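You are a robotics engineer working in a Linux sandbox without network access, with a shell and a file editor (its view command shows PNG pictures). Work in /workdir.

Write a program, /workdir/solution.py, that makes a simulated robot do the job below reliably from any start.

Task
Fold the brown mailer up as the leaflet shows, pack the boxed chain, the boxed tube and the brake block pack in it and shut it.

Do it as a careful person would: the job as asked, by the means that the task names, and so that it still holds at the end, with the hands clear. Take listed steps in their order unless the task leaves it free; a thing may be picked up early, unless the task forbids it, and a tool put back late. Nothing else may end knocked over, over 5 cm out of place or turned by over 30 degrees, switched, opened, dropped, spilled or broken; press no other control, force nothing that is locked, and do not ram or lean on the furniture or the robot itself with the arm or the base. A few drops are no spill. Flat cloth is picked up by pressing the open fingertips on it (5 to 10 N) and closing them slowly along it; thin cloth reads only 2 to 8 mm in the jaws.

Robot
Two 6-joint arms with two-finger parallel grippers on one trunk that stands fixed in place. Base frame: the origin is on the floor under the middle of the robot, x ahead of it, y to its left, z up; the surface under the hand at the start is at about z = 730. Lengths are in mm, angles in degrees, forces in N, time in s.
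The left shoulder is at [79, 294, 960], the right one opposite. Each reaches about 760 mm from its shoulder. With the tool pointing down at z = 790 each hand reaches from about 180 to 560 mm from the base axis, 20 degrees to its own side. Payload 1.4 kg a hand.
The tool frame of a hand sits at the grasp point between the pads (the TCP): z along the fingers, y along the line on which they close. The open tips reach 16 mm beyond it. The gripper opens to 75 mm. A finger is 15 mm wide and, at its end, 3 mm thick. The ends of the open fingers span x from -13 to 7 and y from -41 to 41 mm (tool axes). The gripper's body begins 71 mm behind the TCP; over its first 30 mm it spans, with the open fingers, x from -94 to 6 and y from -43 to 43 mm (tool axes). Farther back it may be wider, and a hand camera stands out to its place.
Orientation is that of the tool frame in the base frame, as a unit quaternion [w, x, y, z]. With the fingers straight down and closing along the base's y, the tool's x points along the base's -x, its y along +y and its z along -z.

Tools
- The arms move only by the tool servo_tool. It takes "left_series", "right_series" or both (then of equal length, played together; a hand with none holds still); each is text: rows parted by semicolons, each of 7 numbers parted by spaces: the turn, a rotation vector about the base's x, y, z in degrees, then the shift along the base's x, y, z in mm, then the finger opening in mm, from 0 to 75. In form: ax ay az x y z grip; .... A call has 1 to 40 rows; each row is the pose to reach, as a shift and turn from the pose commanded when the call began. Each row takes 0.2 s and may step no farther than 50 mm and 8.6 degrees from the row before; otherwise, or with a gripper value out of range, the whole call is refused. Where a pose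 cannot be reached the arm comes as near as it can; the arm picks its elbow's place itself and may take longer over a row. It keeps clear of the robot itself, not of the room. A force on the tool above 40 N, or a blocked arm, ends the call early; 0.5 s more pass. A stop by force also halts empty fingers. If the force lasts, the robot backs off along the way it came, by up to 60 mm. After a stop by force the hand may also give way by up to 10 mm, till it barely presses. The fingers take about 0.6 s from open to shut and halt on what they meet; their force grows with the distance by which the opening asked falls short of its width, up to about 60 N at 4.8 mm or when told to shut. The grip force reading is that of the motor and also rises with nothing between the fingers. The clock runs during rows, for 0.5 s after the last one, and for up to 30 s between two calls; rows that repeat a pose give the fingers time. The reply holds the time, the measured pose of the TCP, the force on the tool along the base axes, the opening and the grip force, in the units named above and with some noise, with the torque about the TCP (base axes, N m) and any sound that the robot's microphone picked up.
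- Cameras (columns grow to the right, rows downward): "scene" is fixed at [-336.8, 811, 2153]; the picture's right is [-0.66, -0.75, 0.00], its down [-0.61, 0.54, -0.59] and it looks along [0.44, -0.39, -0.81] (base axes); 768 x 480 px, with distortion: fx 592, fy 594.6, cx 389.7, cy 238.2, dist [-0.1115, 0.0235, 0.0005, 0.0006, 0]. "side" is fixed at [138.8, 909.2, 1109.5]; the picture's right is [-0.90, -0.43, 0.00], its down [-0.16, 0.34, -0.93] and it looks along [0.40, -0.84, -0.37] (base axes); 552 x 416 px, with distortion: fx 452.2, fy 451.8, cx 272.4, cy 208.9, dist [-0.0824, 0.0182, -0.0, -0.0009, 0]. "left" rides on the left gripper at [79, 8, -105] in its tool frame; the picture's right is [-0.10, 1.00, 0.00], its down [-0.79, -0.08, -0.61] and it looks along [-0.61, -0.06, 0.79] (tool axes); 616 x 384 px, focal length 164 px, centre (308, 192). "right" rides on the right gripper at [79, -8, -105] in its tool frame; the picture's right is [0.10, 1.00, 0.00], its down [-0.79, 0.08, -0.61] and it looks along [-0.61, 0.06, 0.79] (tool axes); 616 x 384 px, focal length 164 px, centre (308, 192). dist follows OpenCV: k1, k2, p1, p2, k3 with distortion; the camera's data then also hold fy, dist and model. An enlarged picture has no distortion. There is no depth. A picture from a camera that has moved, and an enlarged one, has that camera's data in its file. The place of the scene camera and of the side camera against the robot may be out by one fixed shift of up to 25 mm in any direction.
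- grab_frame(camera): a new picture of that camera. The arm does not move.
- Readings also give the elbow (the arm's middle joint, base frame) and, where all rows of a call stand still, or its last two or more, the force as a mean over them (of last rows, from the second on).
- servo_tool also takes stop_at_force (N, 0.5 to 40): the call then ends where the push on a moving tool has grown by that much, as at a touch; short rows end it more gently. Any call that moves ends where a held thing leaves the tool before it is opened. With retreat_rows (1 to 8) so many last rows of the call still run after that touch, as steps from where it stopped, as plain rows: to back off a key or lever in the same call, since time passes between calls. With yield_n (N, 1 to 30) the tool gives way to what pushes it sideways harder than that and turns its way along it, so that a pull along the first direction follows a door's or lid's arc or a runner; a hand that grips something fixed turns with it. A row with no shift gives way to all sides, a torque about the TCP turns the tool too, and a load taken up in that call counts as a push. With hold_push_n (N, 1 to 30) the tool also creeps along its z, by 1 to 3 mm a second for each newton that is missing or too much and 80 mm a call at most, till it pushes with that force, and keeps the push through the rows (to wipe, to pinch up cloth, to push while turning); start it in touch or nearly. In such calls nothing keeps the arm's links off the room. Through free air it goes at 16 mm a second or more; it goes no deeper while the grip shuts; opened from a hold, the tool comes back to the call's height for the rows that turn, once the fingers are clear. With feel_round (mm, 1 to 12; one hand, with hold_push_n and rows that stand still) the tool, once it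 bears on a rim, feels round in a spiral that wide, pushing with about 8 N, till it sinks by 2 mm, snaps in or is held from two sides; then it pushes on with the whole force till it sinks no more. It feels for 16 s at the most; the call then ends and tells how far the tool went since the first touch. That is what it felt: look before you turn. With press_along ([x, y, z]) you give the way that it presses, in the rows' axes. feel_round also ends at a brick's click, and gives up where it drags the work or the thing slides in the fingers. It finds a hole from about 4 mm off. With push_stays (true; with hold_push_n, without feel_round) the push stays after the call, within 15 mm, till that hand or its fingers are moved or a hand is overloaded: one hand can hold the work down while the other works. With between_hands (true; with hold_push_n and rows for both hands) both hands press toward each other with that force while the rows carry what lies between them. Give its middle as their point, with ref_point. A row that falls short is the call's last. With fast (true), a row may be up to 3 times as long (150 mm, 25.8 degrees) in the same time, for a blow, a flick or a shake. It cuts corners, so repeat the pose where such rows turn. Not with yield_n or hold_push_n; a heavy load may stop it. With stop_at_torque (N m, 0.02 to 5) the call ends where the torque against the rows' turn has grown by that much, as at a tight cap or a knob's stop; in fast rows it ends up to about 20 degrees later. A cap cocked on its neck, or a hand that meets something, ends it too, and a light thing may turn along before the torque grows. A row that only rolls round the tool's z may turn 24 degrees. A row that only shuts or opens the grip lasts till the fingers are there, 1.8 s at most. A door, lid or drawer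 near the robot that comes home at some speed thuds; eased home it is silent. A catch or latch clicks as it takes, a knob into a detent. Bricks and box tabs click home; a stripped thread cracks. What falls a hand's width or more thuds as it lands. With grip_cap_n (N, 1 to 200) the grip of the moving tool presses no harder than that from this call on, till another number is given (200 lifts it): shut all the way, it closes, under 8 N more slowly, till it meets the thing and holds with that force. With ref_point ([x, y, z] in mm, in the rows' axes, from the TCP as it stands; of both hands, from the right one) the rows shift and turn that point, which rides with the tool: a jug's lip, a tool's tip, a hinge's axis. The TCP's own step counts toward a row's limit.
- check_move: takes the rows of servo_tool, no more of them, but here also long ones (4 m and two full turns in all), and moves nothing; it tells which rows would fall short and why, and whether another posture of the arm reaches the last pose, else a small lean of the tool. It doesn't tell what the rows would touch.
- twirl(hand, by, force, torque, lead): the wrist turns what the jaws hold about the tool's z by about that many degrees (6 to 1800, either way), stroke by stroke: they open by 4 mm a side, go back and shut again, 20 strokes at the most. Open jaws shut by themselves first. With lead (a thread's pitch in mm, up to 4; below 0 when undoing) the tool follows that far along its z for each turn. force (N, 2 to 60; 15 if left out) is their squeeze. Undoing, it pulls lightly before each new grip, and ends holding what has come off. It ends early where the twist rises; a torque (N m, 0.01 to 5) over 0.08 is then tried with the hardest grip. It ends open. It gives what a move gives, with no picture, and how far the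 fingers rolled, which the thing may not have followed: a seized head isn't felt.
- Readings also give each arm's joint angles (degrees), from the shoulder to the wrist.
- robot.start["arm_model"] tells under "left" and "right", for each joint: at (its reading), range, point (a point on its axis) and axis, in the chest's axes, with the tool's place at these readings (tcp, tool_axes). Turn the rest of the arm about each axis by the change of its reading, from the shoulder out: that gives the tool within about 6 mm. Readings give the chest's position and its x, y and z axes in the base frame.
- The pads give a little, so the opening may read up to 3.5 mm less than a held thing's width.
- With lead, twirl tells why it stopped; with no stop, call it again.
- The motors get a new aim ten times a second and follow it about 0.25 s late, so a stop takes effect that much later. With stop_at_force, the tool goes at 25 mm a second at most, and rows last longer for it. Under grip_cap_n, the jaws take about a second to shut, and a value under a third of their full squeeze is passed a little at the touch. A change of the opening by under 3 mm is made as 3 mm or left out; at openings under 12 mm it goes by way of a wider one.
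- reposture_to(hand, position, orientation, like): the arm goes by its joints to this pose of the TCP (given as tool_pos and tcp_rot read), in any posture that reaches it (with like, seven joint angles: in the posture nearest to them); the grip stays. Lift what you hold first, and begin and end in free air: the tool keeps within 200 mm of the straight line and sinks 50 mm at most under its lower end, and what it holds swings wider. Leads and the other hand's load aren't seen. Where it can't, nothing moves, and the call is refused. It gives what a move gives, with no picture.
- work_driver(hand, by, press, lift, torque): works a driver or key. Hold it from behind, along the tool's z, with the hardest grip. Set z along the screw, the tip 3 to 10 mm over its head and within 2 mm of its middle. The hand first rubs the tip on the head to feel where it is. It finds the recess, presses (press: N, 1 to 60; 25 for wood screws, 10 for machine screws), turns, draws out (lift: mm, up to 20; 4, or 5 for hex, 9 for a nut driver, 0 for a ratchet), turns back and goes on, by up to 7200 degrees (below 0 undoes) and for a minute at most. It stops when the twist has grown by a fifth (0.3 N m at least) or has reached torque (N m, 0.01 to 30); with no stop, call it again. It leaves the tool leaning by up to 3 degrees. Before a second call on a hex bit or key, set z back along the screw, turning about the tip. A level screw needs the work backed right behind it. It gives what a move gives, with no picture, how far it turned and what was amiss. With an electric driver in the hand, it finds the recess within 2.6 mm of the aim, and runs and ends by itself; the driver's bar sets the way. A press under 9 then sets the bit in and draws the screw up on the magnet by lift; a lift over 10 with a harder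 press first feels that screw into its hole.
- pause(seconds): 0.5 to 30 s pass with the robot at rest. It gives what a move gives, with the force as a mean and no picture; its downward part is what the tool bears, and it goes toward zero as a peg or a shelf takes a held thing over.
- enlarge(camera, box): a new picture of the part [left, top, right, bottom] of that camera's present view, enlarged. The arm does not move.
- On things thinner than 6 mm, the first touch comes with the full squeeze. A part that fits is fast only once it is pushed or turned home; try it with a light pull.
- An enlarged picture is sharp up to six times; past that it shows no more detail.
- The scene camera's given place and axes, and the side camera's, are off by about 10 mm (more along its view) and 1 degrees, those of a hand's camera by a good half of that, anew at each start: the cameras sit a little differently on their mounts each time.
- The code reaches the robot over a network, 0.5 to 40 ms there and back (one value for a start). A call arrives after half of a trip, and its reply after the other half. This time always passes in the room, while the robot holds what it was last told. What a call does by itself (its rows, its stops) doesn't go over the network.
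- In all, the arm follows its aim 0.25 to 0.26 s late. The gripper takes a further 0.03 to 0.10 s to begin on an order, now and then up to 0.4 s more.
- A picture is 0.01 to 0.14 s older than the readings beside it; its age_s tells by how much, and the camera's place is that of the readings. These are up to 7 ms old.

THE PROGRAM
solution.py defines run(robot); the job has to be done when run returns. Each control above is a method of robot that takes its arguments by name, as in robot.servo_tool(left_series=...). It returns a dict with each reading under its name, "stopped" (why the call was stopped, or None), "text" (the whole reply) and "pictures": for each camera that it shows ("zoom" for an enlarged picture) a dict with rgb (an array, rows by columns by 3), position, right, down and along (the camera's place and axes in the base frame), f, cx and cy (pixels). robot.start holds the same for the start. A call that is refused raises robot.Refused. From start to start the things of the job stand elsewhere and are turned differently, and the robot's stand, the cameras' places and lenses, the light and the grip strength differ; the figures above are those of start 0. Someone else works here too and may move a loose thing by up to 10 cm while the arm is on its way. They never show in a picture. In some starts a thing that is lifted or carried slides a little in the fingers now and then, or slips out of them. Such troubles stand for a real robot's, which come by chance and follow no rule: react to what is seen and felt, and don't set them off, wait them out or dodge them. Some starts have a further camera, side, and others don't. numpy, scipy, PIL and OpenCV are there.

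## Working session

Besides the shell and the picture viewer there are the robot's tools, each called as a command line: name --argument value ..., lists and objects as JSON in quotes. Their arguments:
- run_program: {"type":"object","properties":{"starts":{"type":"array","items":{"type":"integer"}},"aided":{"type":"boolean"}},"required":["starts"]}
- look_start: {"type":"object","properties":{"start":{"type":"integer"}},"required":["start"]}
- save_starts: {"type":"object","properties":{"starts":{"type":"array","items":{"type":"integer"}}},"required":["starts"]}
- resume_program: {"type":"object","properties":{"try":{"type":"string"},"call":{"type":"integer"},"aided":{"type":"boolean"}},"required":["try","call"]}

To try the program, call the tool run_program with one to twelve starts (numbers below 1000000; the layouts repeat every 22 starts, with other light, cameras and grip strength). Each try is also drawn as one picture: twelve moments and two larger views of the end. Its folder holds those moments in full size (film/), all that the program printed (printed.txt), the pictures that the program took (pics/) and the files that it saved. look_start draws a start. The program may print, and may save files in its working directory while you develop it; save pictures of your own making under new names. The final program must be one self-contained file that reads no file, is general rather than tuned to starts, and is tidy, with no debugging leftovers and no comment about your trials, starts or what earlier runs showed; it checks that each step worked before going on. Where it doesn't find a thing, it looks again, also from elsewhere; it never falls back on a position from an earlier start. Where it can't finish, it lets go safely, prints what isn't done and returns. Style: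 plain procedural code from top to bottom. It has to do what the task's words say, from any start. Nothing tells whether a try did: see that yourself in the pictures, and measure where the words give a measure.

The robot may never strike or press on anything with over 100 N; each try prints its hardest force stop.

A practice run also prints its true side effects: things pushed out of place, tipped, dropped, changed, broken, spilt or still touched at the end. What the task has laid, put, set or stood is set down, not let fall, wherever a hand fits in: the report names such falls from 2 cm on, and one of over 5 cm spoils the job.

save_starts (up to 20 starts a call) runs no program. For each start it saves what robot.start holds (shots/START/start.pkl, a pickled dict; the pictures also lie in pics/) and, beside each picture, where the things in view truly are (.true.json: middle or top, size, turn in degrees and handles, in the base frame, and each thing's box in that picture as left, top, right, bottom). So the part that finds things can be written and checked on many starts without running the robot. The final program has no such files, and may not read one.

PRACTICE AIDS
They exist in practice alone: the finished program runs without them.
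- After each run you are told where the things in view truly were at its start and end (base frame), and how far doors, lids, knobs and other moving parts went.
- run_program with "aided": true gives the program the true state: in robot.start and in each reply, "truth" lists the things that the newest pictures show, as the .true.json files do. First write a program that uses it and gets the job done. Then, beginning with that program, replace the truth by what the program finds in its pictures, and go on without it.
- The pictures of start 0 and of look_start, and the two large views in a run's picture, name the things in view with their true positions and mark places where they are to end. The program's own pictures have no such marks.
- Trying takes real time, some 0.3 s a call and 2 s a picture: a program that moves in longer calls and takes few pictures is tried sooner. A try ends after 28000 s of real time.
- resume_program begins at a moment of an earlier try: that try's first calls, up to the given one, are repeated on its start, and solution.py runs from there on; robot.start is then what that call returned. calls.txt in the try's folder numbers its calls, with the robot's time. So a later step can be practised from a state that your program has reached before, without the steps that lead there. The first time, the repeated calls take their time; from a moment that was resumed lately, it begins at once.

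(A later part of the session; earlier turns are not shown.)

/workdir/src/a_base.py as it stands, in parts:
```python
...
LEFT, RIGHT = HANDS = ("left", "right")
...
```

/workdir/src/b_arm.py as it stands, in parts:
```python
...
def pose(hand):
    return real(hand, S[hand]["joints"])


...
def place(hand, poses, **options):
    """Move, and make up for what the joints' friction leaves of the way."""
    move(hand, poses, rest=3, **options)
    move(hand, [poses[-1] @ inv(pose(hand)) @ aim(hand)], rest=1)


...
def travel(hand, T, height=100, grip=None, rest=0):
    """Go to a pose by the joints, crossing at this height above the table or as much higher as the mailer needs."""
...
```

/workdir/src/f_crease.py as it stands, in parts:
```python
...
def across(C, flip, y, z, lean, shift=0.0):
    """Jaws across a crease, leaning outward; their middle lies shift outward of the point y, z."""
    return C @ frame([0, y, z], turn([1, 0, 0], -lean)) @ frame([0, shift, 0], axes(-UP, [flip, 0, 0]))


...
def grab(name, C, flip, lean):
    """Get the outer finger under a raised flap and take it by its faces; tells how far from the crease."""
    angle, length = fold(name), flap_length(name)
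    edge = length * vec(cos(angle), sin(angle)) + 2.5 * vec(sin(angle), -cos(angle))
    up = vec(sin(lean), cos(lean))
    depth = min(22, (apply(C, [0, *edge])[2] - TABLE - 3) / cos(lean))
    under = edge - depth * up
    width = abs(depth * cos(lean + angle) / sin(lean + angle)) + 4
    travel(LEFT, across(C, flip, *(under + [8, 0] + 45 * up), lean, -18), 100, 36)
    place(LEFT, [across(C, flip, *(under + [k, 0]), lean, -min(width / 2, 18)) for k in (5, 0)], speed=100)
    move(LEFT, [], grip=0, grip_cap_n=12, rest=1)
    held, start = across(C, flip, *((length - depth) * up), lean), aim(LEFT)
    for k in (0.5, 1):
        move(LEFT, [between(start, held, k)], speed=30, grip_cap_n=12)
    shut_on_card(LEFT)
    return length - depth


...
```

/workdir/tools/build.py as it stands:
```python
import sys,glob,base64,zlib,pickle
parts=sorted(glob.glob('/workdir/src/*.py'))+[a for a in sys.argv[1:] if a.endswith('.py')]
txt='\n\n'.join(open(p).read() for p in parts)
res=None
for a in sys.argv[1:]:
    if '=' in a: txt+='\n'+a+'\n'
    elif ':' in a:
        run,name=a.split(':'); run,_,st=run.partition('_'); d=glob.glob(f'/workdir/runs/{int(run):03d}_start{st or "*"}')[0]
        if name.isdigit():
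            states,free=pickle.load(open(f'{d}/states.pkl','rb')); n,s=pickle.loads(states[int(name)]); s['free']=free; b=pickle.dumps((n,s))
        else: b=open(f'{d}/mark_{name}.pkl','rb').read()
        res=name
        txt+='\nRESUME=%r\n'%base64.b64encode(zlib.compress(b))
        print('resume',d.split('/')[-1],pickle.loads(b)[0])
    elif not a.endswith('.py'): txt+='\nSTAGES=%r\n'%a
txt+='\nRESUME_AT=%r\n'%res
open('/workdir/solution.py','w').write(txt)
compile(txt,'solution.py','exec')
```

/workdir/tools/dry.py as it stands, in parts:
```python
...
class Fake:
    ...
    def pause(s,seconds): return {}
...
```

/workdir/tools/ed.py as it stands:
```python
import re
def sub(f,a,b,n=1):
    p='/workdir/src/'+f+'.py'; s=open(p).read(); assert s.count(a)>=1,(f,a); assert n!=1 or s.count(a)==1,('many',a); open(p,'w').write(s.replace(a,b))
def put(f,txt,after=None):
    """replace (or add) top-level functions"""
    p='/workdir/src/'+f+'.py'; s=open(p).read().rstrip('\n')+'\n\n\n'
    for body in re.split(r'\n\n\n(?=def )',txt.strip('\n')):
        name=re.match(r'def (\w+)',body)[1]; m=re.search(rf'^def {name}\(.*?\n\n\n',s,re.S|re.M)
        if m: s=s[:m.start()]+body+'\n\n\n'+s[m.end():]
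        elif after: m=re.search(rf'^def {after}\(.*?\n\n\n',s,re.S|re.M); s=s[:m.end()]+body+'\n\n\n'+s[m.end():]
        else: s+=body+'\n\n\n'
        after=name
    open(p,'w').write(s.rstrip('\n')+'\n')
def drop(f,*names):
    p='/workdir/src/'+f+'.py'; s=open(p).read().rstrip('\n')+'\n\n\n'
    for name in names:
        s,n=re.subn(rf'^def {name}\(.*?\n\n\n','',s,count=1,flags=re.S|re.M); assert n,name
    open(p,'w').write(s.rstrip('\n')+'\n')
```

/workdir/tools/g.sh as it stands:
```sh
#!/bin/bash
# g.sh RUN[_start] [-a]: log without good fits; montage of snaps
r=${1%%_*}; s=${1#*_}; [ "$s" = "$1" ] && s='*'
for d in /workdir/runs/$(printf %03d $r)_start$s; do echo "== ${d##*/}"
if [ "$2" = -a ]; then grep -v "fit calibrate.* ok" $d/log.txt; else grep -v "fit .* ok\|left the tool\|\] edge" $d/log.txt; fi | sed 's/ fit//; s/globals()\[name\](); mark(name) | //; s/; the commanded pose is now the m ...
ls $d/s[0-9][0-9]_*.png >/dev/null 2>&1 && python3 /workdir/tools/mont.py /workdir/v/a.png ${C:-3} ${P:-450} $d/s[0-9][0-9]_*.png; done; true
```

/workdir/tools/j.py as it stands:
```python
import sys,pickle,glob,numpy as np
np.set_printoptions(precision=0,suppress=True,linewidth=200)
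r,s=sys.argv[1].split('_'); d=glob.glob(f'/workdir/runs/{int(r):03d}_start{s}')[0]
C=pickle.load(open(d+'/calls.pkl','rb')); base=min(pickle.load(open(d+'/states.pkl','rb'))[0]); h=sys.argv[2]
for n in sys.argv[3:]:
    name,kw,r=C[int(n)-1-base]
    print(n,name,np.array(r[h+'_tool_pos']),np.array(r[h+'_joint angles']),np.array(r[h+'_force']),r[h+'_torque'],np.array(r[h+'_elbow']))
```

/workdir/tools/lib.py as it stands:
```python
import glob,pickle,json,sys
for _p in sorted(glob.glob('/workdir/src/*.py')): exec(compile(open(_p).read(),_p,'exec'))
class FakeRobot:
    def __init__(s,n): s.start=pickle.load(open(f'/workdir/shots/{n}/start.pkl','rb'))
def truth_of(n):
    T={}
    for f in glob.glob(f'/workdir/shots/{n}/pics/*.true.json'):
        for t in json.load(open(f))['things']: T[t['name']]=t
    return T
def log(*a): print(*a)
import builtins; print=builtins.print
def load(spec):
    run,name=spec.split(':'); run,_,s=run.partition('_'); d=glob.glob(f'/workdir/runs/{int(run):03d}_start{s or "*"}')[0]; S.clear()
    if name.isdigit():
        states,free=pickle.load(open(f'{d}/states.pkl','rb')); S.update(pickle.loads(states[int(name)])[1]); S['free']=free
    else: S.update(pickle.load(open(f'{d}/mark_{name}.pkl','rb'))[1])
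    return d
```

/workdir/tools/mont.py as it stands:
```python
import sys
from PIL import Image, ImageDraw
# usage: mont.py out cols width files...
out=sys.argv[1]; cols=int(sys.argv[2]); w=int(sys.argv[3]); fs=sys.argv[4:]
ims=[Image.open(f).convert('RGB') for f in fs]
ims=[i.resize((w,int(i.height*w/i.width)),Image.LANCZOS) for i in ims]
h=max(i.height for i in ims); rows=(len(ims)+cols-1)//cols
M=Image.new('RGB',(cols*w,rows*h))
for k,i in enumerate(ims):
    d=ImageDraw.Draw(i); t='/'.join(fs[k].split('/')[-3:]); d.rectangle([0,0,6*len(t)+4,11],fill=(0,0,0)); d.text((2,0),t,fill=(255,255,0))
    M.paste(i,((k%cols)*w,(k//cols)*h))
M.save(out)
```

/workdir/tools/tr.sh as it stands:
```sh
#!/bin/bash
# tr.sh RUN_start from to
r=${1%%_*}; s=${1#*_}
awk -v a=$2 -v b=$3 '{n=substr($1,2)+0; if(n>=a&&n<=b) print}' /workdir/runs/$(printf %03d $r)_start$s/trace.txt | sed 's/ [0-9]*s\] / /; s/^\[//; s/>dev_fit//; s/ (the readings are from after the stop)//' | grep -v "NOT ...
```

```bash
cd /workdir; cat > /tmp/e.py <<'E'
exec(open('/workdir/tools/ed.py').read())
sub('f_crease','''    travel(LEFT, across(C, flip, *(under + [8, 0] + 45 * up), lean, -18), 100, 36)
    place(LEFT, [across(C, flip, *(under + [k, 0]), lean, -min(width / 2, 18)) for k in (5, 0)], speed=100)
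''','''    travel(LEFT, across(C, flip, *(under + [4, 0] + 42 * up), lean, -width / 2), 100, max(width + 12, 28))
    place(LEFT, [across(C, flip, *(under + shift), lean, -width / 2) for shift in ([4, 0] + 3 * up, up)], speed=100)
''')
E
python3 /tmp/e.py
python3 tools/build.py survey,crease_front,crease_sides,to_work_place,stand_walls,join_walls,pack,crease_lid,shut_lid; cat tools/d1.py | head -70; nproc
```

```text
exec(open('/workdir/tools/drylib.py').read())
GAPS='-g' in sys.argv
play0=play
def play(h,P,**o):
    play0(h,P,**o)
    if h==R and P[-1][1]==0 and ('pick' in where() or 'put' in where()): S[h]['width']=S[DEV['name']][1][1]
def patches(p,n): return [0]
def fit_carton(p,patch,T,size,spread): return 0,0,T
em0=expect_moved
def expect_moved(*a): em0(*a); S['x'][30:33]+=rng.normal(size=3)*[6,6,2]
pick0=pick
def pick(n): DEV['name']=n; return pick0(n)
for n in [int(a) for a in sys.argv[1:] if a.isdigit()] or range(20):
    begin(FakeRobot(n)); TT=truth_of(n); m=TT['brown mailer']; S['edge']=EDGE_X[n]; DEV['rows']=0
    rng=np.random.default_rng(n)
    for k in (0,15): S['x'][k:k+6]=rng.normal(size=6)*[1,.5,.7,2,1,2]
    def fit_mailer(*a):
        if len(a)>2 and a[2]>200: expect('box',[*m['centre'][:2],m['yaw']],1)
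        return True
    def spot_carton(p,k):
        if k not in S: S[k]=frame(9*UP)@on_table(*TT[k]['centre'][:2],TT[k]['yaw']),CARTONS[k]
        return True
    try:
        for f in 'survey crease_front crease_sides to_work_place stand_walls join_walls pack crease_lid shut_lid'.split(): globals()[f]()
    except RuntimeError as e: print(f,e)
    print(n,round(DEV['rows']*.2),tight(1))
2
```

```bash
cd /workdir; cat tools/drylib.py; time python3 tools/d1.py 2>&1 | cut -c1-200 | tail -40
```

```text
# dry run: perfect tracking, no pictures; ROOM collects min joint room per primitive
exec(open('/workdir/tools/lib.py').read())
exec(open('/workdir/tools/model.py').read().replace('def check(','def mcheck(').replace('def save(','def msave('))
ROOM={}; GAPS=False
def where():
    names=[f.name for f in traceback.extract_stack() if '/src/' in f.filename]
    return '>'.join([n for n in names if n not in ('run','main','play','move','<lambda>','work_fold','place','raise_flap','bring_to')][1:3])
def play(h,P,**o):
    w=where(); q,room=motors(h,[T for T,_ in P]); ROOM[w]=min(ROOM.get(w,99),round(room.min())); DEV['rows']=DEV.get('rows',0)+len(P)+2.5
    if GAPS:
        cs=[mcheck({h:P[j],other(h):(aim(other(h)),S[other(h)]['grip'])}) for j in sorted(set(list(range(0,len(P),5))+[len(P)-1]))]
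        ROOM['GAP '+w]=min(ROOM.get('GAP '+w,99),min(int(c.split('GAP')[1]) for c in cs)-18)
        if any('PLATE' in c for c in cs): ROOM['PLATE '+w]=0
    S[h].update(sent=q[-1],joints=q[-1],grip=P[-1][1],width=68 if o.get('grip_cap_n')==10 and 'pinch' in w else max(P[-1][1],2.2))
def fit_mailer(*a): return True
def photo(h,box=None): return dict(hand=h)
def scan_fold(*a): pass
def see_fingertips(h): return True
def need(done,what):
    if not done and "missed" not in what: raise RuntimeError(what)
def wait(t): DEV['rows']=DEV.get('rows',0)+5*t
EDGE_X=[x-38 for x in [240,353,165,335,270,270,220,265,208,235,235,230,230,268,200,240,240,255,205,185]]
def map_table(p): S['free']=np.full((len(MAP_X),len(MAP_Y)),99.)
def tight(n=6):
    r={k:v for k,v in ROOM.items() if v<n}; ROOM.clear(); return r
import builtins; print=builtins.print
0 925 {'glance': -2}
1 948 {}
2 922 {'glance': 0}
3 935 {'glance': -3}
4 934 {'glance': -3}
5 928 {'glance': -7}
6 944 {}
7 929 {}
8 977 {'glance': -1}
9 947 {}
10 957 {'glance': -3}
11 981 {}
12 993 {'glance': -3}
13 927 {'glance': -3}
14 943 {'glance': 0}
15 927 {}
16 930 {}
17 926 {'glance': -3}
18 945 {}
19 924 {}
real	1m48.355s
user	1m39.737s
sys	0m0.334s
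```

run_program --starts '[2,3,8,18]' --aided true

```text
start 2: the program ran to its end; ended at 605 s after 289 calls; force stops 0; side effects: spares mailer right back ear is still touched; picture: runs/085_start2/film.png
truly, at the start (base frame, mm): brown mailer middle [410.0, 222.0, 731.0], turned -29.0 degrees; boxed chain middle [522.0, -113.0, 749.0], turned -67.0 degrees; brown mailer inside top [412.0, 226.0, 733.0], turned -29.0 degrees; boxed tube middle [598.0, -81.0, 755.0], turned -70.0 degrees; brake block pack middle [452.0, -142.0, 748.0], turned -67.0 degrees; brown mailer left front ear middle [261.0, 202.0, 731.0], turned to -0.0 degrees (shut 90.0, open 0.0); brown mailer front wall middle [367.0, 144.0, 731.0], turned to 0.0 degrees (shut 90.0, open 0.0); brown mailer left outer wall middle [297.0, 284.0, 731.0], turned to -0.0 degrees (shut 90.0, open 0.0); brown mailer left wall top middle [267.0, 300.0, 731.0], turned to 0.0 degrees (shut 90.0, open 0.0); brown mailer left inner wall middle [238.0, 316.0, 731.0], turned to 0.0 degrees (shut 90.0, open 0.0); brown mailer left back ear middle [346.0, 357.0, 731.0], turned to 0.0 degrees (shut 90.0, open 0.0); brown mailer back wall middle [453.0, 301.0, 731.0], turned to -0.0 degrees (shut 90.0, open 0.0); brown mailer right front ear middle [474.0, 87.0, 731.0], turned to -0.0 degrees (shut 90.0, open 0.0); brown mailer right outer wall middle [523.0, 160.0, 731.0], turned to -0.0 degrees (shut 90.0, open 0.0); brown mailer right back ear middle [559.0, 242.0, 731.0], turned to 0.0 degrees (shut 90.0, open 0.0); brown mailer right wall top middle [553.0, 144.0, 731.0], turned to 0.0 degrees (shut 90.0, open 0.0)
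truly, at the end (base frame, mm): brown mailer middle [384.0, 172.0, 732.0], turned -59.0 degrees; boxed chain middle [522.0, -113.0, 749.0], turned -67.0 degrees; brown mailer inside top [388.0, 174.0, 733.0], turned -59.0 degrees; boxed tube middle [598.0, -81.0, 755.0], turned -70.0 degrees; brake block pack middle [452.0, -142.0, 748.0], turned -67.0 degrees; brown mailer right back ear middle [465.0, 110.0, 764.0], turned to 89.7 degrees (shut 90.0, open 0.0); brown mailer right outer wall middle [449.0, 66.0, 747.0], turned to 30.6 degrees (shut 90.0, open 0.0); brown mailer right front ear middle [398.0, 68.0, 767.0], turned to 88.1 degrees (shut 90.0, open 0.0); brown mailer left front ear middle [299.0, 231.0, 768.0], turned to 89.7 degrees (shut 90.0, open 0.0); brown mailer right wall top middle [464.0, 41.0, 764.0], turned to 0.9 degrees (shut 90.0, open 0.0); brown mailer left outer wall middle [320.0, 279.0, 748.0], turned to 31.2 degrees (shut 90.0, open 0.0); brown mailer left wall top middle [305.0, 303.0, 765.0], turned to 0.8 degrees (shut 90.0, open 0.0); brown mailer left back ear middle [367.0, 272.0, 764.0], turned to 91.0 degrees (shut 90.0, open 0.0); brown mailer right inner wall middle [479.0, 17.0, 782.0], turned to 1.0 degrees (shut 90.0, open 0.0); brown mailer left inner wall middle [290.0, 327.0, 783.0], turned to 0.7 degrees (shut 90.0, open 0.0); brown mailer right lid wing middle [504.0, 116.0, 850.0], turned to 1.2 degrees (shut 90.0, open 0.0)
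truly, parts that move: brown mailer left front ear turns from 90 (shut) to 0 (open) degrees: -0 at the start, -1.3 to 151.7 on the way, 89.7 at the end; brown mailer front wall turns from 90 (shut) to 0 (open) degrees: 0 at the start, 0 to 122.6 on the way, 72.4 at the end; brown mailer left outer wall turns from 90 (shut) to 0 (open) degrees: -0 at the start, -0 to 63.4 on the way, 31.2 at the end; brown mailer left wall top turns from 90 (shut) to 0 (open) degrees: 0 at the start, 0 to 1.1 on the way, 0.8 at the end; brown mailer left inner wall turns from 90 (shut) to 0 (open) degrees: 0 at the start, 0 to 0.9 on the way, 0.7 at the end; brown mailer left back ear turns from 90 (shut) to 0 (open) degrees: 0 at the start, 0 to 156.6 on the way, 91 at the end; brown mailer back wall turns from 90 (shut) to 0 (open) degrees: -0 at the start, -0.4 to 77.4 on the way, 77.4 at the end; brown mailer right front ear turns from 90 (shut) to 0 (open) degrees: -0 at the start, -1.1 to 149 on the way, 88.1 at the end

start 3: the program ran to its end; ended at 232 s after 120 calls; force stops 2, the hardest at 55 N; side effects: none; picture: runs/085_start3/film.png
truly, at the start (base frame, mm): brown mailer middle [404.0, -5.0, 731.0], turned -103.0 degrees; boxed chain middle [444.0, -348.0, 749.0], turned 108.0 degrees; brown mailer inside top [408.0, -6.0, 733.0], turned -103.0 degrees; boxed tube middle [366.0, -371.0, 755.0], turned 105.0 degrees; brake block pack middle [517.0, -326.0, 748.0], turned 107.0 degrees; brown mailer front wall middle [317.0, 15.0, 731.0], turned to 0.0 degrees (shut 90.0, open 0.0); brown mailer right front ear middle [290.0, -103.0, 731.0], turned to -0.0 degrees (shut 90.0, open 0.0); bicycle spares board middle [443.0, -348.0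, 734.0], turned 107.0 degrees; brown mailer right inner wall middle [359.0, -196.0, 731.0], turned to 0.0 degrees (shut 90.0, open 0.0); brown mailer left front ear middle [346.0, 133.0, 731.0], turned to -0.0 degrees (shut 90.0, open 0.0); brown mailer right outer wall middle [374.0, -131.0, 731.0], turned to -0.0 degrees (shut 90.0, open 0.0); brown mailer right wall top middle [366.0, -164.0, 731.0], turned to 0.0 degrees (shut 90.0, open 0.0); brown mailer left outer wall middle [434.0, 120.0, 731.0], turned to -0.0 degrees (shut 90.0, open 0.0); brown mailer back wall middle [491.0, -26.0, 731.0], turned to -0.0 degrees (shut 90.0, open 0.0); brown mailer left wall top middle [441.0, 153.0, 731.0], turned to 0.0 degrees (shut 90.0, open 0.0); brown mailer right back ear middle [462.0, -144.0, 731.0], turned to 0.0 degrees (shut 90.0, open 0.0)
truly, at the end (base frame, mm): brown mailer middle [412.0, -8.0, 732.0], turned -104.0 degrees; boxed chain middle [444.0, -348.0, 749.0], turned 108.0 degrees; brown mailer inside top [416.0, -8.0, 733.0], turned -104.0 degrees; boxed tube middle [366.0, -371.0, 755.0], turned 105.0 degrees; brake block pack middle [517.0, -326.0, 748.0], turned 107.0 degrees; brown mailer front wall middle [326.0, 14.0, 739.0], turned to 14.2 degrees (shut 90.0, open 0.0); brown mailer left front ear middle [357.0, 131.0, 739.0], turned to 0.1 degrees (shut 90.0, open 0.0); brown mailer left outer wall middle [443.0, 118.0, 732.0], turned to 0.2 degrees (shut 90.0, open 0.0); brown mailer right front ear middle [297.0, -103.0, 739.0], turned to 0.0 degrees (shut 90.0, open 0.0); brown mailer left wall top middle [452.0, 150.0, 732.0], turned to -0.1 degrees (shut 90.0, open 0.0); brown mailer left inner wall middle [460.0, 183.0, 732.0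], turned to -0.0 degrees (shut 90.0, open 0.0); brown mailer right outer wall middle [380.0, -133.0, 732.0], turned to 0.5 degrees (shut 90.0, open 0.0); brown mailer back wall middle [499.0, -30.0, 732.0], turned to -0.0 degrees (shut 90.0, open 0.0); brown mailer left back ear middle [527.0, 88.0, 732.0], turned to 0.0 degrees (shut 90.0, open 0.0); bicycle spares board middle [443.0, -348.0, 734.0], turned 107.0 degrees; brown mailer right wall top middle [372.0, -165.0, 732.0], turned to -0.0 degrees (shut 90.0, open 0.0)
truly, parts that move: brown mailer front wall turns from 90 (shut) to 0 (open) degrees: 0 at the start, -0.4 to 34.4 on the way, 14.2 at the end; brown mailer right front ear turns from 90 (shut) to 0 (open) degrees: -0 at the start, -0 to -0 on the way, 0 at the end; brown mailer right inner wall turns from 90 (shut) to 0 (open) degrees: 0 at the start, 0 to 0 on the way, 0 at the end; brown mailer left front ear turns from 90 (shut) to 0 (open) degrees: -0 at the start, -0 to 0.1 on the way, 0.1 at the end; brown mailer right outer wall turns from 90 (shut) to 0 (open) degrees: -0 at the start, -0 to 0.5 on the way, 0.5 at the end; brown mailer right wall top turns from 90 (shut) to 0 (open) degrees: 0 at the start, 0 to 0 on the way, -0 at the end; brown mailer left outer wall turns from 90 (shut) to 0 (open) degrees: -0 at the start, -0 to 0.3 on the way, 0.2 at the end; brown mailer back wall turns from 90 (shut) to 0 (open) degrees: -0 at the start, -0 to -0 on the way, -0 at the end

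start 8: the program ran to its end; ended at 753 s after 365 calls; force stops 1, the hardest at 46 N; side effects: spares mailer right side is still touched; spares mailer right inner is still touched; spares mailer left side is still touched; spares mailer left inner is still touched; picture: runs/085_start8/film.png
truly, at the start (base frame, mm): brown mailer middle [297.0, 132.0, 731.0], turned -70.0 degrees; boxed chain middle [501.0, -251.0, 749.0], turned 74.0 degrees; brown mailer inside top [301.0, 134.0, 733.0], turned -70.0 degrees; boxed tube middle [422.0, -227.0, 755.0], turned 71.0 degrees; brake block pack middle [573.0, -273.0, 748.0], turned 73.0 degrees; brown mailer right outer wall middle [342.0, 11.0, 731.0], turned to -0.0 degrees (shut 90.0, open 0.0); brown mailer right wall top middle [354.0, -20.0, 731.0], turned to 0.0 degrees (shut 90.0, open 0.0); brown mailer right back ear middle [422.0, 50.0, 731.0], turned to 0.0 degrees (shut 90.0, open 0.0); brown mailer back wall middle [381.0, 164.0, 731.0], turned to -0.0 degrees (shut 90.0, open 0.0); brown mailer right front ear middle [257.0, -12.0, 731.0], turned to -0.0 degrees (shut 90.0, open 0.0); brown mailer front wall middle [213.0, 101.0, 731.0], turned to 0.0 degrees (shut 90.0, open 0.0); brown mailer right inner wall middle [365.0, -51.0, 731.0], turned to 0.0 degrees (shut 90.0, open 0.0); bicycle spares board middle [499.0, -250.0, 734.0], turned 73.0 degrees; brown mailer right lid wing middle [502.0, 92.0, 731.0], turned to 0.0 degrees (shut 90.0, open 0.0); brown mailer lid middle [463.0, 194.0, 731.0], turned to -0.0 degrees (shut 90.0, open 0.0); brown mailer left outer wall middle [252.0, 253.0, 731.0], turned to -0.0 degrees (shut 90.0, open 0.0)
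truly, at the end (base frame, mm): brown mailer middle [417.0, 155.0, 731.0], turned -58.0 degrees; boxed chain middle [501.0, -251.0, 749.0], turned 74.0 degrees; brown mailer inside top [420.0, 157.0, 733.0], turned -58.0 degrees; boxed tube middle [422.0, -227.0, 755.0], turned 71.0 degrees; brake block pack middle [573.0, -273.0, 748.0], turned 73.0 degrees; brown mailer left inner wall middle [369.0, 233.0, 764.0], turned to 103.6 degrees (shut 90.0, open 0.0); brown mailer left outer wall middle [365.0, 238.0, 762.0], turned to 90.1 degrees (shut 90.0, open 0.0); brown mailer left wall top middle [367.0, 235.0, 793.0], turned to 76.7 degrees (shut 90.0, open 0.0); brown mailer right front ear middle [436.0, 55.0, 764.0], turned to 89.6 degrees (shut 90.0, open 0.0); brown mailer right outer wall middle [468.0, 71.0, 762.0], turned to 90.0 degrees (shut 90.0, open 0.0); brown mailer right inner wall middle [465.0, 76.0, 765.0], turned to 110.8 degrees (shut 90.0, open 0.0); brown mailer left front ear middle [336.0, 217.0, 764.0], turned to 89.6 degrees (shut 90.0, open 0.0); brown mailer left back ear middle [398.0, 255.0, 764.0], turned to 90.0 degrees (shut 90.0, open 0.0); brown mailer right wall top middle [467.0, 74.0, 794.0], turned to 69.3 degrees (shut 90.0, open 0.0); brown mailer right back ear middle [498.0, 93.0, 764.0], turned to 89.6 degrees (shut 90.0, open 0.0); brown mailer front wall middle [364.0, 122.0, 762.0], turned to 83.4 degrees (shut 90.0, open 0.0)
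truly, parts that move: brown mailer right outer wall turns from 90 (shut) to 0 (open) degrees: -0 at the start, -0 to 90.4 on the way, 90 at the end; brown mailer right wall top turns from 90 (shut) to 0 (open) degrees: 0 at the start, 0 to 87.6 on the way, 69.3 at the end; brown mailer right back ear turns from 90 (shut) to 0 (open) degrees: 0 at the start, 0 to 155.1 on the way, 89.6 at the end; brown mailer back wall turns from 90 (shut) to 0 (open) degrees: -0 at the start, -0.1 to 90.1 on the way, 82.8 at the end; brown mailer right front ear turns from 90 (shut) to 0 (open) degrees: -0 at the start, -0.4 to 150.6 on the way, 89.6 at the end; brown mailer front wall turns from 90 (shut) to 0 (open) degrees: 0 at the start, 0 to 130 on the way, 83.4 at the end; brown mailer right inner wall turns from 90 (shut) to 0 (open) degrees: 0 at the start, 0 to 111.5 on the way, 110.8 at the end; brown mailer right lid wing turns from 90 (shut) to 0 (open) degrees: 0 at the start, 0 to 1.3 on the way, 1.2 at the end

start 18: the program ran to its end; ended at 569 s after 253 calls; force stops 0; side effects: spares mailer right back ear is still touched; picture: runs/085_start18/film.png
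truly, at the start (base frame, mm): brown mailer middle [405.0, 272.0, 731.0], turned 28.0 degrees; boxed chain middle [469.0, -96.0, 749.0], turned -114.0 degrees; brown mailer inside top [403.0, 275.0, 733.0], turned 28.0 degrees; boxed tube middle [543.0, -130.0, 755.0], turned -117.0 degrees; brake block pack middle [399.0, -65.0, 748.0], turned -115.0 degrees; brown mailer left outer wall middle [291.0, 211.0, 731.0], turned to -0.0 degrees (shut 90.0, open 0.0); brown mailer left wall top middle [262.0, 195.0, 731.0], turned to 0.0 degrees (shut 90.0, open 0.0); brown mailer left back ear middle [257.0, 292.0, 731.0], turned to 0.0 degrees (shut 90.0, open 0.0); brown mailer left front ear middle [340.0, 137.0, 731.0], turned to -0.0 degrees (shut 90.0, open 0.0); brown mailer left inner wall middle [232.0, 179.0, 731.0], turned to 0.0 degrees (shut 90.0, open 0.0); brown mailer front wall middle [447.0, 193.0, 731.0], turned to 0.0 degrees (shut 90.0, open 0.0); brown mailer back wall middle [363.0, 351.0, 731.0], turned to -0.0 degrees (shut 90.0, open 0.0); brown mailer left lid wing middle [224.0, 377.0, 731.0], turned to 0.0 degrees (shut 90.0, open 0.0); brown mailer lid middle [321.0, 428.0, 731.0], turned to -0.0 degrees (shut 90.0, open 0.0); brown mailer right outer wall middle [519.0, 333.0, 731.0], turned to -0.0 degrees (shut 90.0, open 0.0); brown mailer right back ear middle [470.0, 407.0, 731.0], turned to 0.0 degrees (shut 90.0, open 0.0)
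truly, at the end (base frame, mm): brown mailer middle [380.0, 187.0, 732.0], turned -56.0 degrees; boxed chain middle [469.0, -96.0, 749.0], turned -114.0 degrees; brown mailer inside top [384.0, 189.0, 734.0], turned -56.0 degrees; boxed tube middle [543.0, -130.0, 755.0], turned -117.0 degrees; brake block pack middle [399.0, -65.0, 748.0], turned -115.0 degrees; brown mailer right back ear middle [464.0, 128.0, 764.0], turned to 89.0 degrees (shut 90.0, open 0.0); brown mailer right outer wall middle [449.0, 83.0, 747.0], turned to 31.1 degrees (shut 90.0, open 0.0); brown mailer left front ear middle [295.0, 245.0, 767.0], turned to 88.0 degrees (shut 90.0, open 0.0); brown mailer right front ear middle [400.0, 85.0, 766.0], turned to 88.6 degrees (shut 90.0, open 0.0); brown mailer right wall top middle [465.0, 59.0, 764.0], turned to 1.0 degrees (shut 90.0, open 0.0); brown mailer left outer wall middle [312.0, 291.0, 749.0], turned to 30.3 degrees (shut 90.0, open 0.0); brown mailer left back ear middle [359.0, 286.0, 766.0], turned to 90.2 degrees (shut 90.0, open 0.0); brown mailer left wall top middle [296.0, 315.0, 766.0], turned to 1.0 degrees (shut 90.0, open 0.0); brown mailer right inner wall middle [481.0, 35.0, 782.0], turned to 1.0 degrees (shut 90.0, open 0.0); brown mailer left inner wall middle [280.0, 339.0, 784.0], turned to 1.1 degrees (shut 90.0, open 0.0); brown mailer right lid wing middle [504.0, 136.0, 850.0], turned to 1.2 degrees (shut 90.0, open 0.0)
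truly, parts that move: brown mailer left outer wall turns from 90 (shut) to 0 (open) degrees: -0 at the start, -0 to 61.3 on the way, 30.3 at the end; brown mailer left wall top turns from 90 (shut) to 0 (open) degrees: 0 at the start, 0 to 2.5 on the way, 1 at the end; brown mailer left back ear turns from 90 (shut) to 0 (open) degrees: 0 at the start, 0 to 151.5 on the way, 90.2 at the end; brown mailer left front ear turns from 90 (shut) to 0 (open) degrees: -0 at the start, -0.1 to 148.6 on the way, 88 at the end; brown mailer left inner wall turns from 90 (shut) to 0 (open) degrees: 0 at the start, 0 to 2.1 on the way, 1.1 at the end; brown mailer front wall turns from 90 (shut) to 0 (open) degrees: 0 at the start, 0 to 131.3 on the way, 78 at the end; brown mailer back wall turns from 90 (shut) to 0 (open) degrees: -0 at the start, -0.1 to 72.4 on the way, 72.4 at the end; brown mailer left lid wing turns from 90 (shut) to 0 (open) degrees: 0 at the start, 0 to 1.3 on the way, 1.2 at the end
```

```bash
cd /workdir; W=230 tools/g.sh 85
```

```text
== 085_start18
[45 71s] MARK survey real 91 M405,272,28 
[148 317s] MARK crease_front real 531 M334,317,-88 BW=-0 FW=76 LFE=89 RFE=89
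[218 506s] MARK crease_sides real 855 M331,317,-88 BW=-0 FW=78 LBE=90 LFE=88 LOW=30 LWT=1 RBE=93 RFE=89 ROW=31
[238 544s] MARK to_work_place real 907 M378,185,-54 BW=-0 FW=78 LBE=90 LFE=88 LOW=30 LWT=1 RBE=93 RFE=89 ROW=31
[253 569s] NOTE left hand out of reach, approached as far as the arm can row 1 (row 1: the arm would meet the robot's body; short by 13.0 mm and 6.0 degrees)
[253 569s] FAIL glance(LEFT, both @ frame([0, 0, -90]), 24) | move(hand, [T], grip=grip, rest=2) | play(hand, rows + [(A, grip)] * rest, **options) | need(not why or let_go and not arm["holding"], why) | raise RuntimeError(what) |
[253 569s] real time 957
== 085_start2
[45 70s] MARK survey real 90 M410,222,-29 
[79 142s] PRINT carrying the mailer: the fingers missed the card
[85 149s] look l FAILED 27/107:-0.24 36/145:-0.21 err-11,-36,-3 !FW77/53
[87 151s] look l FAILED 33/127:-0.29 97/142:-0.05 err-11,-36,-3 !FW77/53
[101 173s] look l FAILED 97/134:-0.01 97/133:-0.01 err-9,-4,-1 !FW53/66
[110 186s] PRINT front wall: the fingers missed the card
[145 252s] look l FAILED 83/135:-0.04 83/135:-0.04 err-7,1,-1 !FW79/72
[171 323s] MARK crease_front real 527 M339,304,-86 BW=-0 FW=73 LFE=91 RFE=89
[254 542s] MARK crease_sides real 910 M340,317,-85 BW=-0 FW=72 LBE=93 LFE=90 LOW=31 RBE=93 RFE=88 ROW=31 RWT=1
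[274 579s] MARK to_work_place real 959 M383,172,-57 BW=-0 FW=73 LBE=93 LFE=90 LOW=31 RBE=93 RFE=88 ROW=31 RWT=1
[289 605s] NOTE left hand out of reach, approached as far as the arm can row 1 (row 1: the arm would meet the robot's body; short by 14.0 mm and 9.0 degrees)
[289 605s] FAIL glance(LEFT, both @ frame([0, 0, -90]), 24) | move(hand, [T], grip=grip, rest=2) | play(hand, rows + [(A, grip)] * rest, **options) | need(not why or let_go and not arm["holding"], why) | raise RuntimeError(what) |
[289 605s] real time 1010
== 085_start3
[45 74s] MARK survey real 91 M404,-5,-103 
[106 210s] STOPPED place>keep stopped in row 4 (left hand): the force on the tool passed its limit at 40 N (the readings are from after the stop)
[106 210s] PRINT front wall: stopped in row 4 (left hand): the force on the tool passed its limit at 40 N (the readings are from after the stop)
[115 226s] STOPPED place>keep stopped in row 2 (left hand): the force on the tool passed its limit at 55 N (the readings are from after the stop)
[115 226s] PRINT front wall: stopped in row 2 (left hand): the force on the tool passed its limit at 55 N (the readings are from after the stop)
[120 232s] STOPPED travel>keep stopped in row 2 (left hand): the arm was blocked (arm near the robot's body)
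[120 232s] FAIL (name, most), 117), 2): | look(LEFT, views, {name: (before - 10, 112)}) | travel(hand, T, 100, grip, rest=2) | play(hand, [(real(hand, q), grip) for q in path] + [(T, grip)] * rest) | need(not why or let_go and not
[120 232s] real time 305
== 085_start8
[45 73s] MARK survey real 91 M297,132,-70 
[188 388s] MARK crease_front real 634 M358,294,-92 BW=-0 FW=74 LFE=89 RFE=90
[258 576s] MARK crease_sides real 962 M358,295,-93 BW=-0 FW=77 LBE=90 LFE=88 LOW=30 LWT=1 RBE=93 RFE=89 RIW=1 ROW=31 RWT=1
[278 612s] MARK to_work_place real 1014 M405,146,-59 BW=-0 FW=77 LBE=90 LFE=88 LIW=1 LOW=30 LWT=1 RBE=93 RFE=89 ROW=30 RWT=1
[303 652s] MARK stand_walls real 1101 M409,147,-60 LBE=89 LFE=88 LIW=1 LOW=16 LWT=1 RBE=90 RFE=89 RIW=1 ROW=30 RWT=1
[365 754s] STOPPED roll_side>keep stopped in row 6 (left hand): the force on the tool passed its limit at 46 N (the readings are from after the stop)
[365 754s] FAIL mark(name) | roll_side(LEFT, 22) | move(side, [over(s * 95, v, 14, tilt)], speed=20, rest=2) | play(hand, rows + [(A, grip)] * rest, **options) | need(not why or let_go and not arm["holding"], why) | raise RuntimeE
[365 754s] real time 1383
```

```bash
cd /workdir; tools/tr.sh 85_8 278 370 | sed 's/join_walls>//; s/stand_walls>//'
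```

```text
278 fit look l ok 107/124:0.36 err-4,10,1
278 MARK to_work_place real 1014 M405,146,-59 BW=-0 FW=77 LBE=90 LFE=88 LIW=1 LOW=30 LWT=1 RBE=93 RFE=89 ROW=30 RWT=1
279 take>travel l @-98,108,69 z0,-20 F-4,-8,1 w24.4 g0
280 take>place l @-97,98,37 z0,-20 F2,4,1 w24.4 g0
281 take>place l @-94,97,37 z0,-20 F1,5,0 w24.4 g0
282 take>shut_on_card l @-95,96,36 z0,-20 F4,9,1 w2.0 g57 M403,146,-60
283 stand_walls l @-93,36,48 z0,58 F-2,-2,9 w2.0 g58 M407,146,-61 BW=78 LBE=91
284 glance>travel r @94,-13,108 z0,31 F0,-1,2 w30.4 g0 M407,147,-60
285 fit glance r ok 58/78:0.24 err-3,9,1 BW=77
286 place r @95,22,46 z-1,31 F1,-7,2 w30.4 g0 M408,147,-60
287 place r @95,25,44 z0,31 F2,-10,3 w30.4 g0
288 shut_on_card r @94,25,44 z0,31 F2,-6,1 w2.0 g58 LBE=90 RBE=90
289 release l @-96,32,49 z-1,58 F-3,-4,8 w2.0 g59 LBE=91
290 release l @-95,33,49 z-1,58 F-2,-1,0 w24.1 g0 LBE=90
291 release l @-89,-25,85 z0,58 F2,1,-3 w24.1 g0
292 stand_walls r @94,20,39 z0,36 F1,-1,7 w2.0 g58 M409,147,-60
293 glance l @-93,-39,95 z0,29 F1,0,1 w24.1 g0 BW=83
294 fit glance l ok 61/81:0.25 err-6,9,0 BW=82
295 place l @-95,4,17 z0,29 F1,-1,4 w20.1 g0
296 place l @-94,4,15 z0,29 F0,-1,3 w20.1 g0
297 stand_walls l @-94,4,14 z0,29 F-3,-3,2 w2.6 g9 LBE=91 LFE=90
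298 release r @95,22,42 z0,36 F-2,8,-1 w2.0 g58 LFE=91
299 release r @95,22,41 z0,36 F1,-3,0 w20.1 g0 LFE=90
300 release r @93,-10,87 z-1,36 F-1,7,-2 w20.1 g0
301 stand_walls l @-95,2,10 z0,29 F1,-2,10 w2.6 g10 LBE=90
302 stand_walls l @-95,1,5 z0,28 F-1,-1,17 w2.6 g9 LBE=89 LFE=89 LOW=26
303 stand_walls l @-97,0,3 z-1,28 F-2,-5,25 w3.0 g9 LFE=88 LOW=16
303 MARK stand_walls real 1101 M409,147,-60 LBE=89 LFE=88 LIW=1 LOW=16 LWT=1 RBE=90 RFE=89 RIW=1 ROW=30 RWT=1
304 roll_side>glance r @80,-27,127 z0,28 F1,0,1 w39.9 g0 BW=90 FW=83
305 fit glance r ok 44/66:0.16 40/60:0.15 err-7,10,1 FW=83 BW=90 LID=-2 !LOW30/16
306 roll_side r @224,-22,53 z0,18 F-1,-10,1 w0.0 g45 LFE=89
307 roll_side r @111,-20,100 z0,29 F4,-8,2 w52.5 g0 LOW=15 RFE=90 RIW=11 ROW=90 RWT=16
308 roll_side r @77,-18,38 z0,29 F2,-7,5 w46.5 g0 FW=84 LOW=14 RIW=38 RWT=88
309 roll_side r @94,-17,18 z0,29 F2,-3,19 w13.5 g14 RIW=103 RWT=70
310 roll_side r @95,-17,18 z0,29 F2,-9,18 w8.6 g33 RIW=111 RWT=69
311 roll_side r @95,-22,8 z0,28 F1,1,3 w25.7 g0 RIW=109
312 roll_side>place r @94,-9,31 z0,28 F-2,5,-4 w25.7 g0
313 roll_side>place r @95,-10,31 z0,28 F-3,9,-3 w25.7 g0
314 STOPPED roll_side>keep stopped in row 2 (right hand): the held thing left the tool; the commanded pose is now the measured one
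314 roll_side r @96,-12,30 z0,27 F-2,2,-1 w12.9 g0 RIW=107 RWT=68
315 roll_side r @96,-12,17 z0,28 F1,-6,3 w12.9 g2 LOW=16 RIW=108 RWT=70
316 roll_side r @94,-10,17 z0,28 F1,-9,4 w25.7 g0 RFE=89 RIW=99 ROW=89 RWT=68
317 roll_side>place r @93,-10,31 z-1,28 F-1,-2,-3 w25.7 g1 RIW=94 ROW=88 RWT=65
318 roll_side>place r @93,-10,32 z0,28 F-2,7,-2 w25.7 g0
319 roll_side r @96,-10,32 z0,28 F-1,0,0 w8.6 g35 LOW=18 RFE=90 RIW=111 ROW=90 RWT=69
320 roll_side r @96,-11,27 z0,28 F3,-13,23 w8.6 g35 M409,148,-60 LOW=19
321 roll_side r @94,-10,17 z0,28 F2,-7,3 w25.7 g0 RFE=89 RIW=97 ROW=89 RWT=71
322 roll_side>place r @92,-25,31 z0,28 F-3,8,-2 w25.7 g0 M409,147,-60 RIW=92 ROW=88 RWT=67
323 roll_side>place r @93,-24,32 z-1,28 F-3,5,-4 w25.7 g1 RWT=66
324 STOPPED roll_side>keep stopped in row 1 (right hand): the held thing left the tool; the commanded pose is now the measured one
324 roll_side r @96,-25,31 z0,28 F-1,3,-1 w12.9 g1 M409,148,-60 LBE=90 LOW=20 RFE=90 RIW=105 ROW=90 RWT=69
325 roll_side r @97,-25,31 z0,28 F-3,9,-2 w8.9 g18 LFE=90 LOW=21 RIW=111
326 roll_side r @97,-25,17 z0,28 F-1,-1,2 w12.5 g4 M410,148,-60 LOW=22 RIW=108
327 roll_side r @95,-24,16 z0,28 F1,-8,3 w26.1 g0 RFE=89 RIW=100 ROW=89
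328 roll_side>place r @95,5,34 z0,28 F2,-10,0 w26.1 g1 M418,151,-56 FW=83 LFE=89 RIW=91 ROW=88 RWT=64
329 roll_side>place r @94,5,32 z0,28 F-1,4,2 w26.1 g1 RWT=66
330 roll_side r @96,5,31 z0,28 F2,-9,2 w9.2 g32 M418,153,-56 RFE=90 RIW=111 ROW=90 RWT=69
331 roll_side r @97,4,27 z0,28 F2,-10,21 w8.9 g31
332 place r @95,5,12 z0,27 F1,-5,2 w26.1 g0 M418,152,-57 RFE=89 RIW=97 ROW=89 RWT=70
333 place r @94,4,9 z0,26 F1,-6,3 w26.1 g1
334 join_walls r @96,3,9 z0,26 F-1,7,5 w8.9 g39 M416,153,-57 LBE=91 LFE=90 RFE=90 RIW=112 ROW=90 RWT=69
335 join_walls r @97,0,7 z0,26 F1,1,13 w8.6 g39 RIW=111
336 release l @-94,8,7 z-1,30 F0,1,0 w2.6 g15 M416,153,-58
337 release l @-92,9,7 z0,30 F0,0,2 w13.9 g0 M416,154,-58 LBE=90 LFE=89
338 release l @-90,-27,66 z1,30 F-1,2,-4 w13.9 g0
339 roll_side>glance l @-81,-29,126 z0,22 F3,0,-2 w39.9 g0 BW=83
340 fit glance l ok 48/75:0.14 51/86:0.10 err-5,10,2 LID=5 RBE=90 ROW=91 RWT=81 RIW=98 !BW90/83 !RWT81/69 !RIW98/111
341 roll_side l @-229,-22,46 z0,12 F0,-2,3 w0.0 g44
342 roll_side l @-111,-22,96 z0,22 F-6,-2,2 w52.5 g0 LIW=18 LOW=83 LWT=29
343 roll_side l @-76,-21,36 z0,22 F-1,1,5 w45.9 g0 M417,154,-58 LFE=90 LIW=51 LOW=90 LWT=78
344 roll_side l @-93,-20,7 z0,23 F-3,-2,4 w12.5 g3 FW=84 LIW=107 LWT=70
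345 roll_side l @-94,-20,7 z0,23 F-1,-1,8 w8.6 g32 M417,153,-58 LIW=111 LWT=69
346 roll_side l @-92,-20,6 z0,22 F1,-2,4 w25.7 g0 LBE=89 LFE=89 LIW=102 LOW=89 LWT=68
347 roll_side>place l @-89,-9,32 z1,22 F2,0,-4 w25.7 g1 M417,154,-58 LIW=95 LOW=88 LWT=62
348 roll_side>place l @-92,-8,32 z1,22 F6,2,-2 w25.7 g0 LIW=99 LOW=89
349 roll_side l @-95,-8,32 z0,22 F-2,-2,-1 w12.9 g1 FW=83 LBE=90 LFE=90 LIW=108 LOW=90 LWT=68
350 roll_side l @-95,-9,17 z0,22 F-1,-1,9 w9.2 g5 LIW=109 LWT=71
351 roll_side l @-97,-11,14 z0,22 F1,0,2 w26.4 g0 LIW=108 LWT=70
352 roll_side>place l @-94,-10,31 z0,22 F-3,-1,-2 w26.4 g0
353 roll_side>place l @-96,-9,32 z0,22 F4,2,-2 w26.4 g0
354 roll_side l @-95,-9,32 z0,22 F5,3,0 w8.9 g22 LIW=110
355 roll_side l @-97,-10,21 z-1,22 F-2,-7,34 w9.2 g24 LIW=103 LWT=77
356 roll_side l @-98,-10,15 z0,22 F0,-2,2 w26.1 g0 LIW=105 LWT=74
357 roll_side>place l @-94,-24,32 z0,22 F3,2,-4 w26.1 g0
358 roll_side>place l @-95,-26,32 z0,22 F4,4,-4 w26.1 g0
359 roll_side l @-95,-26,32 z0,22 F3,2,0 w9.2 g6 M417,155,-58 LIW=106
360 roll_side l @-96,-24,16 z0,22 F-1,-1,12 w9.2 g7 LIW=105 LWT=75
361 roll_side l @-97,-25,14 z0,22 F0,0,3 w26.4 g0 LIW=104
362 roll_side>place l @-95,7,31 z0,22 F4,1,-4 w26.4 g0
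363 roll_side>place l @-95,5,31 z0,22 F3,2,-4 w26.4 g0
364 roll_side l @-94,5,32 z0,22 F2,3,0 w8.9 g33 LIW=106 RWT=70
365 STOPPED roll_side>keep stopped in row 6 (left hand): the force on the tool passed its limit at 46 N; the commanded pose is now the measured one
365 roll_side l @-96,5,29 z0,22 F-4,-6,18 w8.9 g33 LIW=104 LWT=77 RWT=69
365 FAIL mark(name) | roll_side(LEFT, 22) | move(side, [over(s * 95, v, 14, tilt)], speed=20, rest=2) | play(hand, rows + [(A, grip)] * rest, **option
365 real time 1383
```

```bash
cd /workdir; cat exp/e26.py exp/e28.py | cut -c1-220; grep -h "" runs/061_start0/log.txt runs/063_start0/log.txt | cut -c1-200 | head -50
```

```text
def roll(h,s,v,t):
    o=fold(HANDS[s>0]+' outer wall'); B=box_frame()
    rows=roll_rows(s,o,8,v,t,32)[:10]; T=rows[0][0]
    move(h,[frame(12*s*B[:3,0]+50*UP)@T,frame(12*s*B[:3,0])@T],grip=0,rest=1); move(h,[T],speed=60)
    must(play({h:rows+rows[-1:]})); st('up',h)
    K=np.array([(18,17,32,135),(54,19,36,123),(73,17,40,116),(90,17,44,108),(90,40,47,101),(90,60,50,100.5),(90,72,52,100.5),(90,82,54,100.5),(90,88,57,100.5)])
    for a,b in zip(K,K[1:]):
        rows=[]
        for wt,iw,r,o in np.linspace(a,b,5)[1:]:
            u,z=sp(90,wt,iw,r); w=min(o-u,66); rows.append((beside(s,u,v,z,t,0,w/2),w))
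        must(play({h:rows+rows[-1:]})); st(f'roll{b[:2]}',h)
    mark('rolled'+h)
    move(h,[],grip=7,rest=3); st('squeezed',h)
    move(h,[],grip=40,rest=3); st('open',h)
def main(robot):
    rebegin(robot)
    H=beside(-1,95,5,15,24)
    move(L,[H@frame([0,0,-70])],grip=18); place(L,[H]); move(L,[],grip=1.6,rest=5); st('both')
    release(R,20,60); st('rel',R); st('')
    for f,z in ((5,5),(10,10),(16,13)):
        move(L,[pushing(L,frame(-z*UP)@H,-f*UP)],speed=40,rest=3); side('p',(0,0,75),110); st(f'press{f}')
    expect('back wall',90,4); expect('front wall',88,5); expect('lid',-5,5); expect('box',None,[4,4,3])
    move(R,[beside(1,80,-30,125,28)],rest=2); see(R,'r')
    mark('held')
    roll(R,1,-22,28); zoom(L,'z',(92,0,20),36)
def main(robot):
    rebegin(robot)
    for w in (9,7):
        move(L,[beside(-1,95,-10,32,22)],grip=24,rest=2); st('up')
        move(L,[],grip=w,rest=3); st('shut')
        heard=''
        for z in (26,20,12):
            move(L,[beside(-1,95,-10,z,22)],speed=30,rest=1); st(f'down{z}'); heard+=str(DEV['last'].get('heard'))
        if 'click' in heard: break
    mark('clicked')
    release(L,30,80); release(R,30,80); st('free',R); park(R)
    expect('left outer wall',90,1); expect('left wall top',81,1); expect('left inner wall',98,1); expect('back wall',89,2); expect('front wall',87,2); expect('lid',0,5); expect('right lid wing',2,4); expect('box',None,[5
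    move(L,[beside(-1,0,-30,125,20)],rest=2); see(L,'l'); side('done',(0,0,90),150); mark('boxed')
[318 712s] both l @-94,4,14 z0,24 F-2,-2,0 w2.7 g13 M415,154,732,-61,t0 BW=82 LBE=89 LFE=90 LIW=7 LOW=38 RBE=89 RFE=86 RIW=5 ROW=47
[321 715s] rel r @96,-13,84 z0,35 F-2,8,-2 w20.0 g0 M416,154,732,-61,t0 FW=77 LFE=89 RBE=90
[321 715s]  l @-94,4,14 z0,24 F-2,0,0 w2.7 g13
[324 717s] press5 l @-96,4,10 z0,24 F0,-2,11 w2.9 g13 M416,154,731,-61,t0
[326 718s] press10 l @-96,3,5 z0,23 F-1,-4,19 w2.7 g13 LBE=90 LFE=90
[328 720s] press16 l @-97,0,2 z0,23 F-1,-2,28 w2.9 g13 LBE=91 LFE=91
[330 722s] see r True 53/79 [413.3 152.  -60.9] play [-0.6  0.  -0.7] {'front wall': 85, 'back wall': 90, 'lid': -8, 'left front ear': 89, 'left back ear': 91, 'left outer wall': 49, 'left inner wall'
[330 722s] MARK held call 330 real 48 M416,154,731,-61,t0 BW=90 FW=85 LBE=91 LFE=91 LIW=7 LOW=38 RFE=86 RIW=5
[333 728s] up r @107,-22,98 z1,28 F3,-5,3 w42.2 g0 RFE=90 RIW=12 ROW=90 RWT=10
[334 729s] roll[54. 19.] r @95,-22,80 z1,28 F5,-9,4 w64.1 g0 RIW=17 RWT=49
[335 731s] roll[73. 17.] r @89,-21,69 z1,28 F2,0,5 w64.1 g0 RWT=67
[336 732s] roll[90. 17.] r @81,-21,55 z0,28 F2,0,5 w57.9 g0 FW=85 RIW=16 RWT=86
[337 734s] roll[90. 40.] r @78,-19,39 z0,29 F1,0,6 w46.1 g0 RIW=26 RWT=96
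[338 736s] roll[90. 60.] r @83,-17,25 z0,29 F2,-7,5 w34.8 g1 RIW=48
[339 738s] roll[90. 72.] r @87,-17,18 z0,29 F1,-4,5 w25.0 g2 RIW=64
[340 740s] roll[90. 82.] r @89,-18,17 z-1,29 F0,3,14 w19.1 g12 RIW=86 RWT=80
[341 742s] STOPPED stopped in row 5 (right hand): the held thing left the tool; the commanded pose is now the measured one
[342 742s] NOTE heard click, click
[342 742s] roll[90. 88.] r @94,-21,7 z0,28 F3,-7,2 w12.2 g0 RIW=99
[342 742s] MARK rolledright call 342 real 101 M416,154,731,-61,t0 FW=85 LBE=91 LFE=91 LIW=7 LOW=38 RBE=90 RFE=90 RIW=99 ROW=90 RWT=80
[343 744s] squeezed r @94,-21,7 z0,28 F4,-10,2 w8.6 g39 RIW=100 RWT=81
[344 745s] open r @94,-20,7 z0,28 F2,-9,2 w39.6 g0 M416,154,732,-61,t0 RIW=98
[346 745s] real time 108.71546959877014
[370 783s] up l @-96,-10,31 z0,22 F0,0,-4 w23.7 g0 M417,154,731,-61,t0 BW=89 FW=87 LBE=90 LFE=90 LIW=106 LLW=3 LOW=90 LWT=70 RFE=90 RIW=98 ROW=90 RWT=82
[371 785s] STOPPED stopped in row 2 (left hand): the held thing left the tool; the commanded pose is now the measured one
[372 786s] shut l @-95,-10,32 z0,22 F-4,-4,1 w8.8 g23 M417,154,732,-61,t0 LIW=111 LWT=69
[373 788s] down26 l @-96,-9,30 z0,22 F-1,-3,18 w9.1 g18 M417,154,731,-61,t0 LIW=105 LWT=76
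[374 789s] NOTE heard click, click
[374 789s] down20 l @-95,-10,23 z0,22 F-2,-2,11 w9.4 g7 FW=88 LIW=100 LWT=80
[375 790s] down12 l @-96,-9,15 z0,22 F0,0,9 w9.4 g6
[375 790s] MARK clicked call 375 real 114 M417,154,731,-61,t0 BW=89 FW=88 LBE=90 LFE=90 LIW=100 LOW=90 LWT=80 RFE=90 RIW=98 ROW=90 RWT=82
[381 796s] free r @94,-32,75 z0,24 F-2,9,-1 w30.6 g0 FW=89 LIW=99 RIW=97
[384 802s] see l True 49/63 [414.5 151.5 -60.3] play [ 0.  0. -0.] {'front wall': 88, 'back wall': 90, 'lid': -4, 'left front ear': 89, 'left back ear': 91, 'left outer wall': 90, 'left wall top': 81,
[386 802s] MARK boxed call 386 real 132 M417,154,731,-61,t0 BW=89 FW=89 LFE=90 LIW=99 LLW=3 LWT=80 RFE=90 RIW=97 RWT=82
[386 802s] real time 132.05145072937012
```

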